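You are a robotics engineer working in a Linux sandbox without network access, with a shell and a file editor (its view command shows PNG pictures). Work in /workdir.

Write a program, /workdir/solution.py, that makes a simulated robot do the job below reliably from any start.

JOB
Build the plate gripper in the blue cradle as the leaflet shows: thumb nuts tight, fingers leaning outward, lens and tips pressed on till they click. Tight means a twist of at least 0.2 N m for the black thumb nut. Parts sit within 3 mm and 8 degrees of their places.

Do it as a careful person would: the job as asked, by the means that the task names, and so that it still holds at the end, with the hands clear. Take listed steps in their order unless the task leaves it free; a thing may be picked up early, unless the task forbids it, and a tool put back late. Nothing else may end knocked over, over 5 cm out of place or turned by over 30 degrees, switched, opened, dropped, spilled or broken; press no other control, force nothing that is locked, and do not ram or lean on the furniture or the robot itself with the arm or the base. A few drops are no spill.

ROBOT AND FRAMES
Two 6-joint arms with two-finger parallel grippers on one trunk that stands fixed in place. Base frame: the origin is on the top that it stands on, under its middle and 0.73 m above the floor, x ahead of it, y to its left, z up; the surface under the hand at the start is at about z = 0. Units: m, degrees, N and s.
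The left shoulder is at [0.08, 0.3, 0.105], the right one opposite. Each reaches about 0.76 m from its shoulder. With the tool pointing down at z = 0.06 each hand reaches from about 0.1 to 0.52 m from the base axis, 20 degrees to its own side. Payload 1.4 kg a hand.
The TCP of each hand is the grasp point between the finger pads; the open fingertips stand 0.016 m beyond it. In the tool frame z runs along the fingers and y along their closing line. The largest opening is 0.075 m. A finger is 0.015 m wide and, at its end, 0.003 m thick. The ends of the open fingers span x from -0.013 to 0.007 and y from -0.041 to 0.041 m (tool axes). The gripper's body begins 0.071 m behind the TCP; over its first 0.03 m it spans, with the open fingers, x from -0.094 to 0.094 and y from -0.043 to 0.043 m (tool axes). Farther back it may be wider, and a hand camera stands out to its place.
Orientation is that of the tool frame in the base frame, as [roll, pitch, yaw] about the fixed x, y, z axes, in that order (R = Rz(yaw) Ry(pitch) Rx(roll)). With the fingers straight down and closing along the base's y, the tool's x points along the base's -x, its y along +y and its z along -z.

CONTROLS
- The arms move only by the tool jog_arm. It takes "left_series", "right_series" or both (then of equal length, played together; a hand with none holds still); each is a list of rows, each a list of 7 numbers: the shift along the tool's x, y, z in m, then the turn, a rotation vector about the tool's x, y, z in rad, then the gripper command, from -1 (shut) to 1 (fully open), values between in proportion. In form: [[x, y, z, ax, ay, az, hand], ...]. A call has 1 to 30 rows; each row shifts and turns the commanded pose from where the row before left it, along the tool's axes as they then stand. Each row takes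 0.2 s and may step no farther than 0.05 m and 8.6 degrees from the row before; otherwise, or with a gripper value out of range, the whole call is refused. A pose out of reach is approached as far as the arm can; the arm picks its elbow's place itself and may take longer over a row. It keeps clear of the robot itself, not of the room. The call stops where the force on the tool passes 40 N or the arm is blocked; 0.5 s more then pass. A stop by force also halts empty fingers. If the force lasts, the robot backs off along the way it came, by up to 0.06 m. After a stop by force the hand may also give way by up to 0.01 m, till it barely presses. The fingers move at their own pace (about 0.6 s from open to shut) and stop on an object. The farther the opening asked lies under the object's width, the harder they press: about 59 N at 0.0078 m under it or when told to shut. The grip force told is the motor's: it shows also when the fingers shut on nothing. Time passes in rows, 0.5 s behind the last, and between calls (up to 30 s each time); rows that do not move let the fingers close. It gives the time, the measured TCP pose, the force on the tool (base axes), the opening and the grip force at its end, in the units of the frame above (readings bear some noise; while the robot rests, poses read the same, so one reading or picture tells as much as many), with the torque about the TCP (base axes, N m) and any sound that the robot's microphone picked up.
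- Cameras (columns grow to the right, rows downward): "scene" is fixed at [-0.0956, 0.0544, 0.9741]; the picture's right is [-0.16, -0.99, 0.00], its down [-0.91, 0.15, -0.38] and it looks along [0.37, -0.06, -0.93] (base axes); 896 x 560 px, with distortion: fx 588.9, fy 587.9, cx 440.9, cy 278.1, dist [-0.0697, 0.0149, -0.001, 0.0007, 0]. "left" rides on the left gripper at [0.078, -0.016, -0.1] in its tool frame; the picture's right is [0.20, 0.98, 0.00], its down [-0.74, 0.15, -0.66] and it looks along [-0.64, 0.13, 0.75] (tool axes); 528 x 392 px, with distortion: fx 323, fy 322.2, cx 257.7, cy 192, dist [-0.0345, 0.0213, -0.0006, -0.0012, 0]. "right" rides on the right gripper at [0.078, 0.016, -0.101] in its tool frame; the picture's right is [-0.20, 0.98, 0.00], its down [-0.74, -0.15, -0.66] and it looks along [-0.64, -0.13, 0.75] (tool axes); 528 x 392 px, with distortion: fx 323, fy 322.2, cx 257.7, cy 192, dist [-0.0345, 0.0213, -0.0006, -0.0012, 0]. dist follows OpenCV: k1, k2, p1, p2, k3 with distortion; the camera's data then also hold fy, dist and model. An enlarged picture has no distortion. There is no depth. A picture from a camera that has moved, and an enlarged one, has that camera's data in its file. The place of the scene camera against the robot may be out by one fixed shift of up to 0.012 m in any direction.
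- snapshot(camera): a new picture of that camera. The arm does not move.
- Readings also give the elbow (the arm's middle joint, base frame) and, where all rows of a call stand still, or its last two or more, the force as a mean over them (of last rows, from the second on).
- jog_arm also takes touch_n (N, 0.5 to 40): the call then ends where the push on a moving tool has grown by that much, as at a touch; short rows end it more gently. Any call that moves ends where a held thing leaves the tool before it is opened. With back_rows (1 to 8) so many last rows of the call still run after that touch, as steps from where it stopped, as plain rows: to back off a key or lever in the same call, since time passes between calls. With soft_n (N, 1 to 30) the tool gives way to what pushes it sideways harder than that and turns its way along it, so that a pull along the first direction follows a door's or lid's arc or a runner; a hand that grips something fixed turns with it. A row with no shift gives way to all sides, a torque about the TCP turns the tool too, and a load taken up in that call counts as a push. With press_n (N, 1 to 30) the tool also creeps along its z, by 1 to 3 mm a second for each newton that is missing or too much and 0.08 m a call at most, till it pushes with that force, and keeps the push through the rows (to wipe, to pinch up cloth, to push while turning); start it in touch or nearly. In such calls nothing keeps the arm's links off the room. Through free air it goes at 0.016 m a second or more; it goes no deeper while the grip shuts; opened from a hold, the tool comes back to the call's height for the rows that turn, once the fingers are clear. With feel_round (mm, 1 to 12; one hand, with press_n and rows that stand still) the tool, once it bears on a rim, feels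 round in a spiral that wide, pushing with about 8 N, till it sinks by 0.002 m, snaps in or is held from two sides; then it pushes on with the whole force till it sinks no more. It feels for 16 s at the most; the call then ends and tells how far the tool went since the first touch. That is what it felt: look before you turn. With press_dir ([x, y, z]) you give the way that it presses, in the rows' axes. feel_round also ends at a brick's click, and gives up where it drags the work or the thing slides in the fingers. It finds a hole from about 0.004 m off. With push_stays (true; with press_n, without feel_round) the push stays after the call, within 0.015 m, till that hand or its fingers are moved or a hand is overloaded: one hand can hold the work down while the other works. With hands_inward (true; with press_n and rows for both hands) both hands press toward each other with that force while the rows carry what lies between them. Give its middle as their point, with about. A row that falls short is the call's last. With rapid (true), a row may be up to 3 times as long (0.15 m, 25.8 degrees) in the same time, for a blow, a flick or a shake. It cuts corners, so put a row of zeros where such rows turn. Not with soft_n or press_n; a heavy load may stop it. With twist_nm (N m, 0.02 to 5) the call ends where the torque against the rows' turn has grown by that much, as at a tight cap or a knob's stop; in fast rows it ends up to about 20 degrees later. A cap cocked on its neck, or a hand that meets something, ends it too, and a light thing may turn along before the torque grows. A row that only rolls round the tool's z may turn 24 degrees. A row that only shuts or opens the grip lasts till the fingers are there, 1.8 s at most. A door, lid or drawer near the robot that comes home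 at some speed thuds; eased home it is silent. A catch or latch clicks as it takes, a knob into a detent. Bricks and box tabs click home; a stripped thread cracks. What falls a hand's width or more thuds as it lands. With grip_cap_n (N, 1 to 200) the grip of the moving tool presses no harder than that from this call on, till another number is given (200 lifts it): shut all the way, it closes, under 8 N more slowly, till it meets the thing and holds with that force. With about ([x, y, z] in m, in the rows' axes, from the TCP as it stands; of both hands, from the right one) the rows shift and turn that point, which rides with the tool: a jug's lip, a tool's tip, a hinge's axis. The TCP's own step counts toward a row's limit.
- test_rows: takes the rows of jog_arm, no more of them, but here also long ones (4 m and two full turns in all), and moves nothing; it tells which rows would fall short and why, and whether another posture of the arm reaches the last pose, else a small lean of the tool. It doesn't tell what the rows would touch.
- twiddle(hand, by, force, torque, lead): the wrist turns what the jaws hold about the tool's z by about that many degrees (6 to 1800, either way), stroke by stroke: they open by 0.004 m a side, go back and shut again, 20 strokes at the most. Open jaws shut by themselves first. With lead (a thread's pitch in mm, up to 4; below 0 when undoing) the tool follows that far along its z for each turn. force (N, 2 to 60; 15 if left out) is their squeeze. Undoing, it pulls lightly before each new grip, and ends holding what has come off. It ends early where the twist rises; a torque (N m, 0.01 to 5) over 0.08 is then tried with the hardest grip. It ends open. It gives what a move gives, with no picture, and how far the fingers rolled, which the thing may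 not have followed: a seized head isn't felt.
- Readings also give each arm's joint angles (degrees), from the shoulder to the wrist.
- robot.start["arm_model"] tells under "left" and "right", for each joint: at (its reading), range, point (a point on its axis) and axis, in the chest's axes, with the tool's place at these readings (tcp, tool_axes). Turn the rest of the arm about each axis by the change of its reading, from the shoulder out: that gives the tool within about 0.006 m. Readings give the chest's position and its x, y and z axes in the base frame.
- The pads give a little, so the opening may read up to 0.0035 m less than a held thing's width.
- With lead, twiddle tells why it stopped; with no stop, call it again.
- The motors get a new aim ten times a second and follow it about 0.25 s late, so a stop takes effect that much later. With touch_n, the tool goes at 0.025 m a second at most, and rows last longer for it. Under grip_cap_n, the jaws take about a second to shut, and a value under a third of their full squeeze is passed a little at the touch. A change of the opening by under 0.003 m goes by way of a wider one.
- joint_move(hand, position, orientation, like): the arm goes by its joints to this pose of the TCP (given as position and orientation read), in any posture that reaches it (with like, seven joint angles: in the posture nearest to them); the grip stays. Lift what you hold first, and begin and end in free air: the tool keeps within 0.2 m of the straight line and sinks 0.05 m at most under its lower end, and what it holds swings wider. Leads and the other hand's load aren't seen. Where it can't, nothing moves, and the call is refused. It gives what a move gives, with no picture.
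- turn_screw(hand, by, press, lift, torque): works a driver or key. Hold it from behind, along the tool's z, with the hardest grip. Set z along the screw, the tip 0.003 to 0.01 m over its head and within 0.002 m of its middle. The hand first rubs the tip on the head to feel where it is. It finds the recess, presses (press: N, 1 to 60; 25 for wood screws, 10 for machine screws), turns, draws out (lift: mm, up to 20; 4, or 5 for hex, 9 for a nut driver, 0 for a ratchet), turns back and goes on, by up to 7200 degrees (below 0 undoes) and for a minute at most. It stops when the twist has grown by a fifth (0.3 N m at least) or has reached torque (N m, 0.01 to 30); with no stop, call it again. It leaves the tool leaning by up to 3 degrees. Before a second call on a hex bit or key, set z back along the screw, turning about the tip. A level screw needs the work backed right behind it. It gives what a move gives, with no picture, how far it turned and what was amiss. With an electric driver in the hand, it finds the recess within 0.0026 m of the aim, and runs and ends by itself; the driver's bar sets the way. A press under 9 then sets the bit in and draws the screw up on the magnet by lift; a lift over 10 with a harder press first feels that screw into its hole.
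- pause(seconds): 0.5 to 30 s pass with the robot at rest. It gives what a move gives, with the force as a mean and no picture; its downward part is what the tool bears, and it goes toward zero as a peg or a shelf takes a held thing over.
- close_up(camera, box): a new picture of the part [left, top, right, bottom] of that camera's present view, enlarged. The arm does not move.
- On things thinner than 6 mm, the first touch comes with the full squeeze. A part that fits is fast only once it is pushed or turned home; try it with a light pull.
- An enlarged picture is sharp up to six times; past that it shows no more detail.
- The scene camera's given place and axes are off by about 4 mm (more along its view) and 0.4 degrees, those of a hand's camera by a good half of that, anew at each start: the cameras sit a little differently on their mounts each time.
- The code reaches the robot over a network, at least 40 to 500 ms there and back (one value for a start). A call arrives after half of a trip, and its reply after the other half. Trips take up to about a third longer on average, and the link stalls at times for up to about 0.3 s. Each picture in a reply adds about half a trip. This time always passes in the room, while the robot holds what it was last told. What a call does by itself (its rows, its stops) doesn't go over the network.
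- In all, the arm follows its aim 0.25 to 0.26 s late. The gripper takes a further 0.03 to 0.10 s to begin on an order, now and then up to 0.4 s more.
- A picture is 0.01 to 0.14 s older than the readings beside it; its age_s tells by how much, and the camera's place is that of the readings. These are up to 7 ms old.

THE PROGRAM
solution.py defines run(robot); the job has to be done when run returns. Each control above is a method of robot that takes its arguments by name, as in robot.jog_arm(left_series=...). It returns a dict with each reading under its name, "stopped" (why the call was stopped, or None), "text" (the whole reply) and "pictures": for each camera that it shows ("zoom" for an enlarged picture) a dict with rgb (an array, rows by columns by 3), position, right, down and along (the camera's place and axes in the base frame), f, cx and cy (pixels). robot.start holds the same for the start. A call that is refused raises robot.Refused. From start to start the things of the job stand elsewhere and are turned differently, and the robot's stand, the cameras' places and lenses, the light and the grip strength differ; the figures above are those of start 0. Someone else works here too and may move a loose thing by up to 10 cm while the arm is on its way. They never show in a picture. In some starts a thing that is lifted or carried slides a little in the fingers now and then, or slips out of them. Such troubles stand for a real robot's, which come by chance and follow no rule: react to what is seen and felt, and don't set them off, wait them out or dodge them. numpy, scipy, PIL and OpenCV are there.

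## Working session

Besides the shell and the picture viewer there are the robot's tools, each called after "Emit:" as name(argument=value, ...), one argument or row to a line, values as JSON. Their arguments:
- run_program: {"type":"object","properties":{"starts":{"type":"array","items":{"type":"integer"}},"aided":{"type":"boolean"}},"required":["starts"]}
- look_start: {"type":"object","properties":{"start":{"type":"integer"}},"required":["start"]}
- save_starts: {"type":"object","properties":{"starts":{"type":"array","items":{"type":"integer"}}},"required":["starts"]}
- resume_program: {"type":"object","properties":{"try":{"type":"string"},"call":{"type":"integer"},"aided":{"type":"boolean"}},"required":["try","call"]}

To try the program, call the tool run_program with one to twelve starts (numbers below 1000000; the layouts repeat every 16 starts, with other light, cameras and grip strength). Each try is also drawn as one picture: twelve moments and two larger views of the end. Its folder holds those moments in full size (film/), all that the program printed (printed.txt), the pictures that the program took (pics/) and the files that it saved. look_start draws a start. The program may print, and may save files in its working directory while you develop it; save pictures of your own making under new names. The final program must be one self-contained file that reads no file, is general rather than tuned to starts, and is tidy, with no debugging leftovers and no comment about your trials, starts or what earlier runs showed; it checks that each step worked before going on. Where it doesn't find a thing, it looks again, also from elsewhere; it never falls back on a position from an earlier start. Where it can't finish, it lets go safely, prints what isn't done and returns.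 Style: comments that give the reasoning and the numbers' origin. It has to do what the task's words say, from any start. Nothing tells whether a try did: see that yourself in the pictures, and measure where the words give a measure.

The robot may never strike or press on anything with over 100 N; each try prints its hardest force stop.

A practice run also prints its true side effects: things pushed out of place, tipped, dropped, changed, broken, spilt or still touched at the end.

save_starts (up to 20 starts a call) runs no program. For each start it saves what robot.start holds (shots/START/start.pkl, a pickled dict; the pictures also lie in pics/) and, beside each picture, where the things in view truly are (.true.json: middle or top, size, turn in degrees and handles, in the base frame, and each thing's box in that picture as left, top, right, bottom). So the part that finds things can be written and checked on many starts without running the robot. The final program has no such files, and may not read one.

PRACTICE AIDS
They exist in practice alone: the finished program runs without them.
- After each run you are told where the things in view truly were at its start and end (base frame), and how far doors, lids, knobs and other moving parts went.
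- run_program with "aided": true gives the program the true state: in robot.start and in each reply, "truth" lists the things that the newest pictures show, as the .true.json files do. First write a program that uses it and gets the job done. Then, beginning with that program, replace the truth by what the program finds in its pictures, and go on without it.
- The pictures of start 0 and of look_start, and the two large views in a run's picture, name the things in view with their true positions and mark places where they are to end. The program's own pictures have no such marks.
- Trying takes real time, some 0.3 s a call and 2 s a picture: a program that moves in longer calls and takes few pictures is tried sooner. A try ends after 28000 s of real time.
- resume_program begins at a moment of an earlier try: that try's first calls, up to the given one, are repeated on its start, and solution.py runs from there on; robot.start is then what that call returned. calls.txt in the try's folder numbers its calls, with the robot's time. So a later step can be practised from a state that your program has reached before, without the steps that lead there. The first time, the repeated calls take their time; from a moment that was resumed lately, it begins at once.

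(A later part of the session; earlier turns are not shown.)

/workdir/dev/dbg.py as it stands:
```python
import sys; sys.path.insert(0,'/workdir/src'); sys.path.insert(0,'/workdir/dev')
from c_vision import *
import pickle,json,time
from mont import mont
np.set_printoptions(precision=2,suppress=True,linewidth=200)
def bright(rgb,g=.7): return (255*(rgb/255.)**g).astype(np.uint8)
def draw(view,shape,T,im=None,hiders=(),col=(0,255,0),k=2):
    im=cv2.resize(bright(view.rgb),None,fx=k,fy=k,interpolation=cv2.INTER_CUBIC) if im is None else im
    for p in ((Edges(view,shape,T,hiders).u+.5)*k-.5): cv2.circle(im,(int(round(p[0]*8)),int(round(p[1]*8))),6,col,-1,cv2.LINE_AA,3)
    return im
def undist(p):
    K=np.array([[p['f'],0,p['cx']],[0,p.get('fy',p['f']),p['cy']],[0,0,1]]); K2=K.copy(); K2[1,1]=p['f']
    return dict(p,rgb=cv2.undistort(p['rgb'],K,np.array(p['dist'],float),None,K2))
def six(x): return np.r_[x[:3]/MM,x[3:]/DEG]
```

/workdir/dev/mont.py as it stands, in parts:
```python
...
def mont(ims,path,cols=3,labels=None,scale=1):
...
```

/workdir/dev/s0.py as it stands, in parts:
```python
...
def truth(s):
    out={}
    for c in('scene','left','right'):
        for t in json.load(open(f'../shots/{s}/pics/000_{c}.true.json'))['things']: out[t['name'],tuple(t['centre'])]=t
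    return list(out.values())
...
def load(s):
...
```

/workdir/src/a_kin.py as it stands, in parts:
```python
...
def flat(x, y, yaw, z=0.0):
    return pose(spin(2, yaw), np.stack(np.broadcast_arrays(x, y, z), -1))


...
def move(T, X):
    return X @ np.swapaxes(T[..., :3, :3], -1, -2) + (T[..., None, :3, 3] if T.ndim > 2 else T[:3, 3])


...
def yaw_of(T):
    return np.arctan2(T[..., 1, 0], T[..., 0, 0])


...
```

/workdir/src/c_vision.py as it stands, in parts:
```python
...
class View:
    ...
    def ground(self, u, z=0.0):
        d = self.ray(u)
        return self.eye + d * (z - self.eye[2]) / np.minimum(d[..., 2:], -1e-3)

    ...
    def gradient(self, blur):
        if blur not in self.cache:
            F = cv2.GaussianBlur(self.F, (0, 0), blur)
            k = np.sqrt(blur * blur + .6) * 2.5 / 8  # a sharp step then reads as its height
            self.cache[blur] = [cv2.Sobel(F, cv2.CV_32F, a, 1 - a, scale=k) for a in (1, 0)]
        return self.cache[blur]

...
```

View /workdir/pics/m0.png

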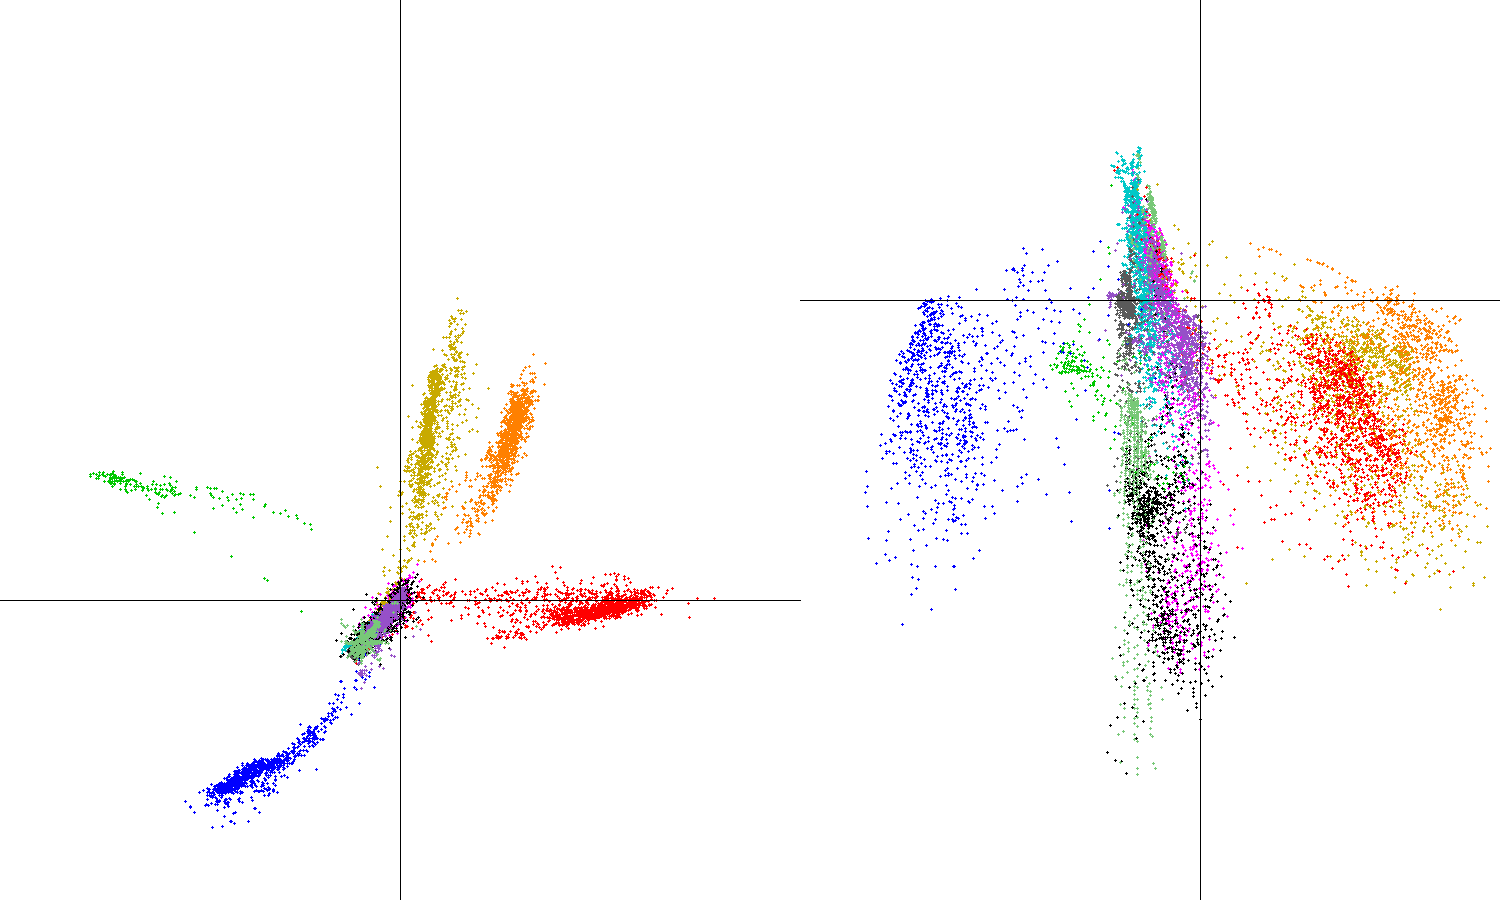

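```bash
cd /workdir/src; cat > f_table.py <<'EOF'
from e_arm import *  # build: skip


# ----------------------------------------------------------------------------
# Colours and the table. Colours are ratios of red to green and of green to
# blue, taken against the brown table, which cancels each camera's cast.
# ----------------------------------------------------------------------------

TABLE_TINT = np.array([.18, .22])
HUES = {"red": (-30, 22), "orange": (38, 67), "gold": (67, 100), "green": (125, 180), "blue": (-160, -110)}


def colours(view):
    """Masks of the view's pixels by colour; 'plain' is all that has no hue and is not bare table."""
    if "colours" not in view.cache:
        L = np.log(cv2.GaussianBlur(view.rgb, (0, 0), .9).astype(np.float32) + 10)
        tint, light = L[..., :2] - L[..., 1:], L.mean(2)
        free = ~view.mask(view.hiders, 4)
        pixels = np.dstack(np.meshgrid(*map(np.arange, view.rgb.shape[1::-1])))
        near = np.linalg.norm(view.ground(pixels) - view.eye, axis=2) < .42
        brown = free & (np.linalg.norm(tint - TABLE_TINT, axis=2) < .17) & (tint.sum(2) > .15)
        sample = brown & near if (brown & near).sum() > 9000 else brown if brown.sum() > 9000 else free | True
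        reddest = sample & (tint.sum(2) >= np.median(tint.sum(2)[sample]))  # the walls are paler
        a, b = np.moveaxis(tint - (np.median(tint[reddest], 0) if brown.sum() > 9000 else TABLE_TINT), 2, 0)
        light -= np.median(light[reddest])
        vivid, hue = np.hypot(a, b) > np.where(a + b < 0, .5, .3), np.arctan2(b, a) / DEG
        masks = {name: free & vivid & (hue > low) & (hue <= high) for name, (low, high) in HUES.items()}
        gx, gy = view.gradient(.7)
        edgy = (gx * gx + gy * gy).sum(2) > .06 ** 2
        masks["black"] = free & ~vivid & (light < -.65)
        masks["table"] = free & ~vivid & ~edgy & (a + b > -.15) & (light > -.65) & (light < .4)
        masks["pale"] = free & ~vivid & (a + b < -.15) & (light > -.1)
        masks["plain"] = free & ~masks["table"] & ~(cv2.dilate(vivid.astype(np.uint8), np.ones((7, 7))) > 0)
        masks["free"] = free
        view.cache["colours"] = masks
    return view.cache["colours"]


CELL = .005
GRID = np.dstack(np.meshgrid(np.arange(-.3, 1, CELL), np.arange(-.9, .8, CELL), [0.0], indexing="ij"))
BOARD = np.array([.42, .193, .265])  # width, depth and height of the leaflet on its stand


def ground_map(views, colour):
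    """How many of the views show that colour where each cell of the table's plane lies."""
    count = np.zeros(GRID.shape[:2], np.float32)
    for view in views:
        mask = colours(view)[colour].astype(np.uint8)
        if colour == "table":  # only the large piece in the foreground, not a like patch of wall behind an edge
            n, label, stats, _ = cv2.connectedComponentsWithStats(cv2.erode(mask, np.ones((3, 3))), connectivity=4)
            mask = (label > 0) & (stats[:, 4] > 150)[label]
        seen = cv2.remap(mask.astype(np.uint8), view.px(GRID).astype(np.float32), None, cv2.INTER_NEAREST)
        count += seen * (np.linalg.norm(GRID - view.eye, axis=2) < .85)
    return count


def find_leaflet(table, pale):
    """Pose of the middle of the leaflet's lower edge (x leads into it), and how well it matched.

    That edge is a pale strip as wide as the leaflet, with table in front and at both ends.
    """
    paper = (pale > table).astype(np.float32) - (table > pale)
    x, y = np.meshgrid(*[np.arange(-54, 55) * CELL] * 2, indexing="ij")
    best = (-1, None)
    for yaw in np.arange(-80, 81, 2) * DEG:
        u, v = x * np.cos(yaw) + y * np.sin(yaw), np.abs(y * np.cos(yaw) - x * np.sin(yaw))
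        inside, wide = v < BOARD[0] / 2, v < BOARD[0] / 2 + .03
        parts = (inside & (u > 0) & (u < .02), inside & (u < 0) & (u > -.02), wide & ~inside & (u > 0) & (u < .025))
        kernel = sum(w * part / part.sum() for w, part in zip((.4, -.3, -.3), parts))
        score = cv2.filter2D(paper, -1, kernel.astype(np.float32), borderType=cv2.BORDER_CONSTANT)
        i = np.unravel_index(score.argmax(), score.shape)
        best = max(best, (score[i], flat(*GRID[i][:2], yaw)), key=lambda b: b[0])
    return best[::-1]
EOF
cd ../dev; cat > s2.py <<'EOF'
from s0 import *
from f_table import *
if not os.path.exists('sv.pkl'): pickle.dump({s:load(s) for s in (0,3,4,6,8,11,13)},open('sv.pkl','wb'))
D=pickle.load(open('sv.pkl','rb')); ims=[]; ims2=[]
for s,(A,V,W,S) in D.items():
    t0=time.time(); tb=ground_map(V,'table'); pl=ground_map(V,'pale'); t1=time.time(); T,sc=find_leaflet(tb,pl)
    t=[x for x in truth(s) if x['name']=='leaflet'][0]; print(s,sc,move(T,np.array([.0965,0,0])),yaw_of(T)/DEG-90,t['centre'],t['yaw'],t1-t0,time.time()-t1)
    im=np.dstack([np.minimum(tb,3)*85,np.minimum(pl,3)*85,tb*0]).astype(np.uint8)
    P=move(T,np.array([[0,-.21,0],[0,.21,0],[.193,.21,0],[.193,-.21,0]])); cv2.polylines(im,[((P[:,1::-1]-[-.9,-.3])/CELL).astype(np.int32)],True,(80,80,255),1)
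    ims.append(im[::-1,::-1])
    if s in(13,4,6):
        for v in V[1:9:2]:
            c=colours(v); im=np.zeros_like(v.rgb)
            for k,col in dict(table=(90,60,30),plain=(120,120,160),pale=(255,255,255),black=(0,90,90),red=(255,0,0),orange=(255,128,0),gold=(220,220,0),green=(0,255,0),blue=(0,0,255)).items(): im[c[k]]=col
            ims2.append(im[::-1,::-1])
mont(ims,'../pics/m0.png',4,list(D),1.3); mont(ims2,'../pics/m1.png',4,None,.8)
EOF
python s2.py
```

```text
0 0.6013433 [ 0.65 -0.11  0.  ] -86.0 [0.634, -0.12, 0.133] -90.0 1.0070149898529053 0.5497684478759766
3 0.6923325 [ 0.66 -0.05  0.  ] -50.0 [0.674, -0.041, 0.133] -47.0 0.9677886962890625 0.5495002269744873
4 0.7576305 [ 0.51 -0.05  0.  ] -90.0 [0.525, -0.06, 0.133] -92.0 0.9653699398040771 0.5379157066345215
6 0.6317164 [ 0.62 -0.04  0.  ] -88.0 [0.634, -0.02, 0.133] -90.0 0.9615178108215332 0.5391700267791748
8 0.8130953 [0.58 0.1  0.  ] -46.0 [0.604, 0.08, 0.133] -45.0 0.9933967590332031 0.5406191349029541
11 0.600597 [0.61 0.1  0.  ] -94.0 [0.629, 0.096, 0.133] -89.0 0.9853534698486328 0.571232795715332
13 0.73035717 [0.6 0.1 0. ] -46.0 [0.604, 0.08, 0.133] -45.0 0.9899063110351562 0.5531997680664062
```

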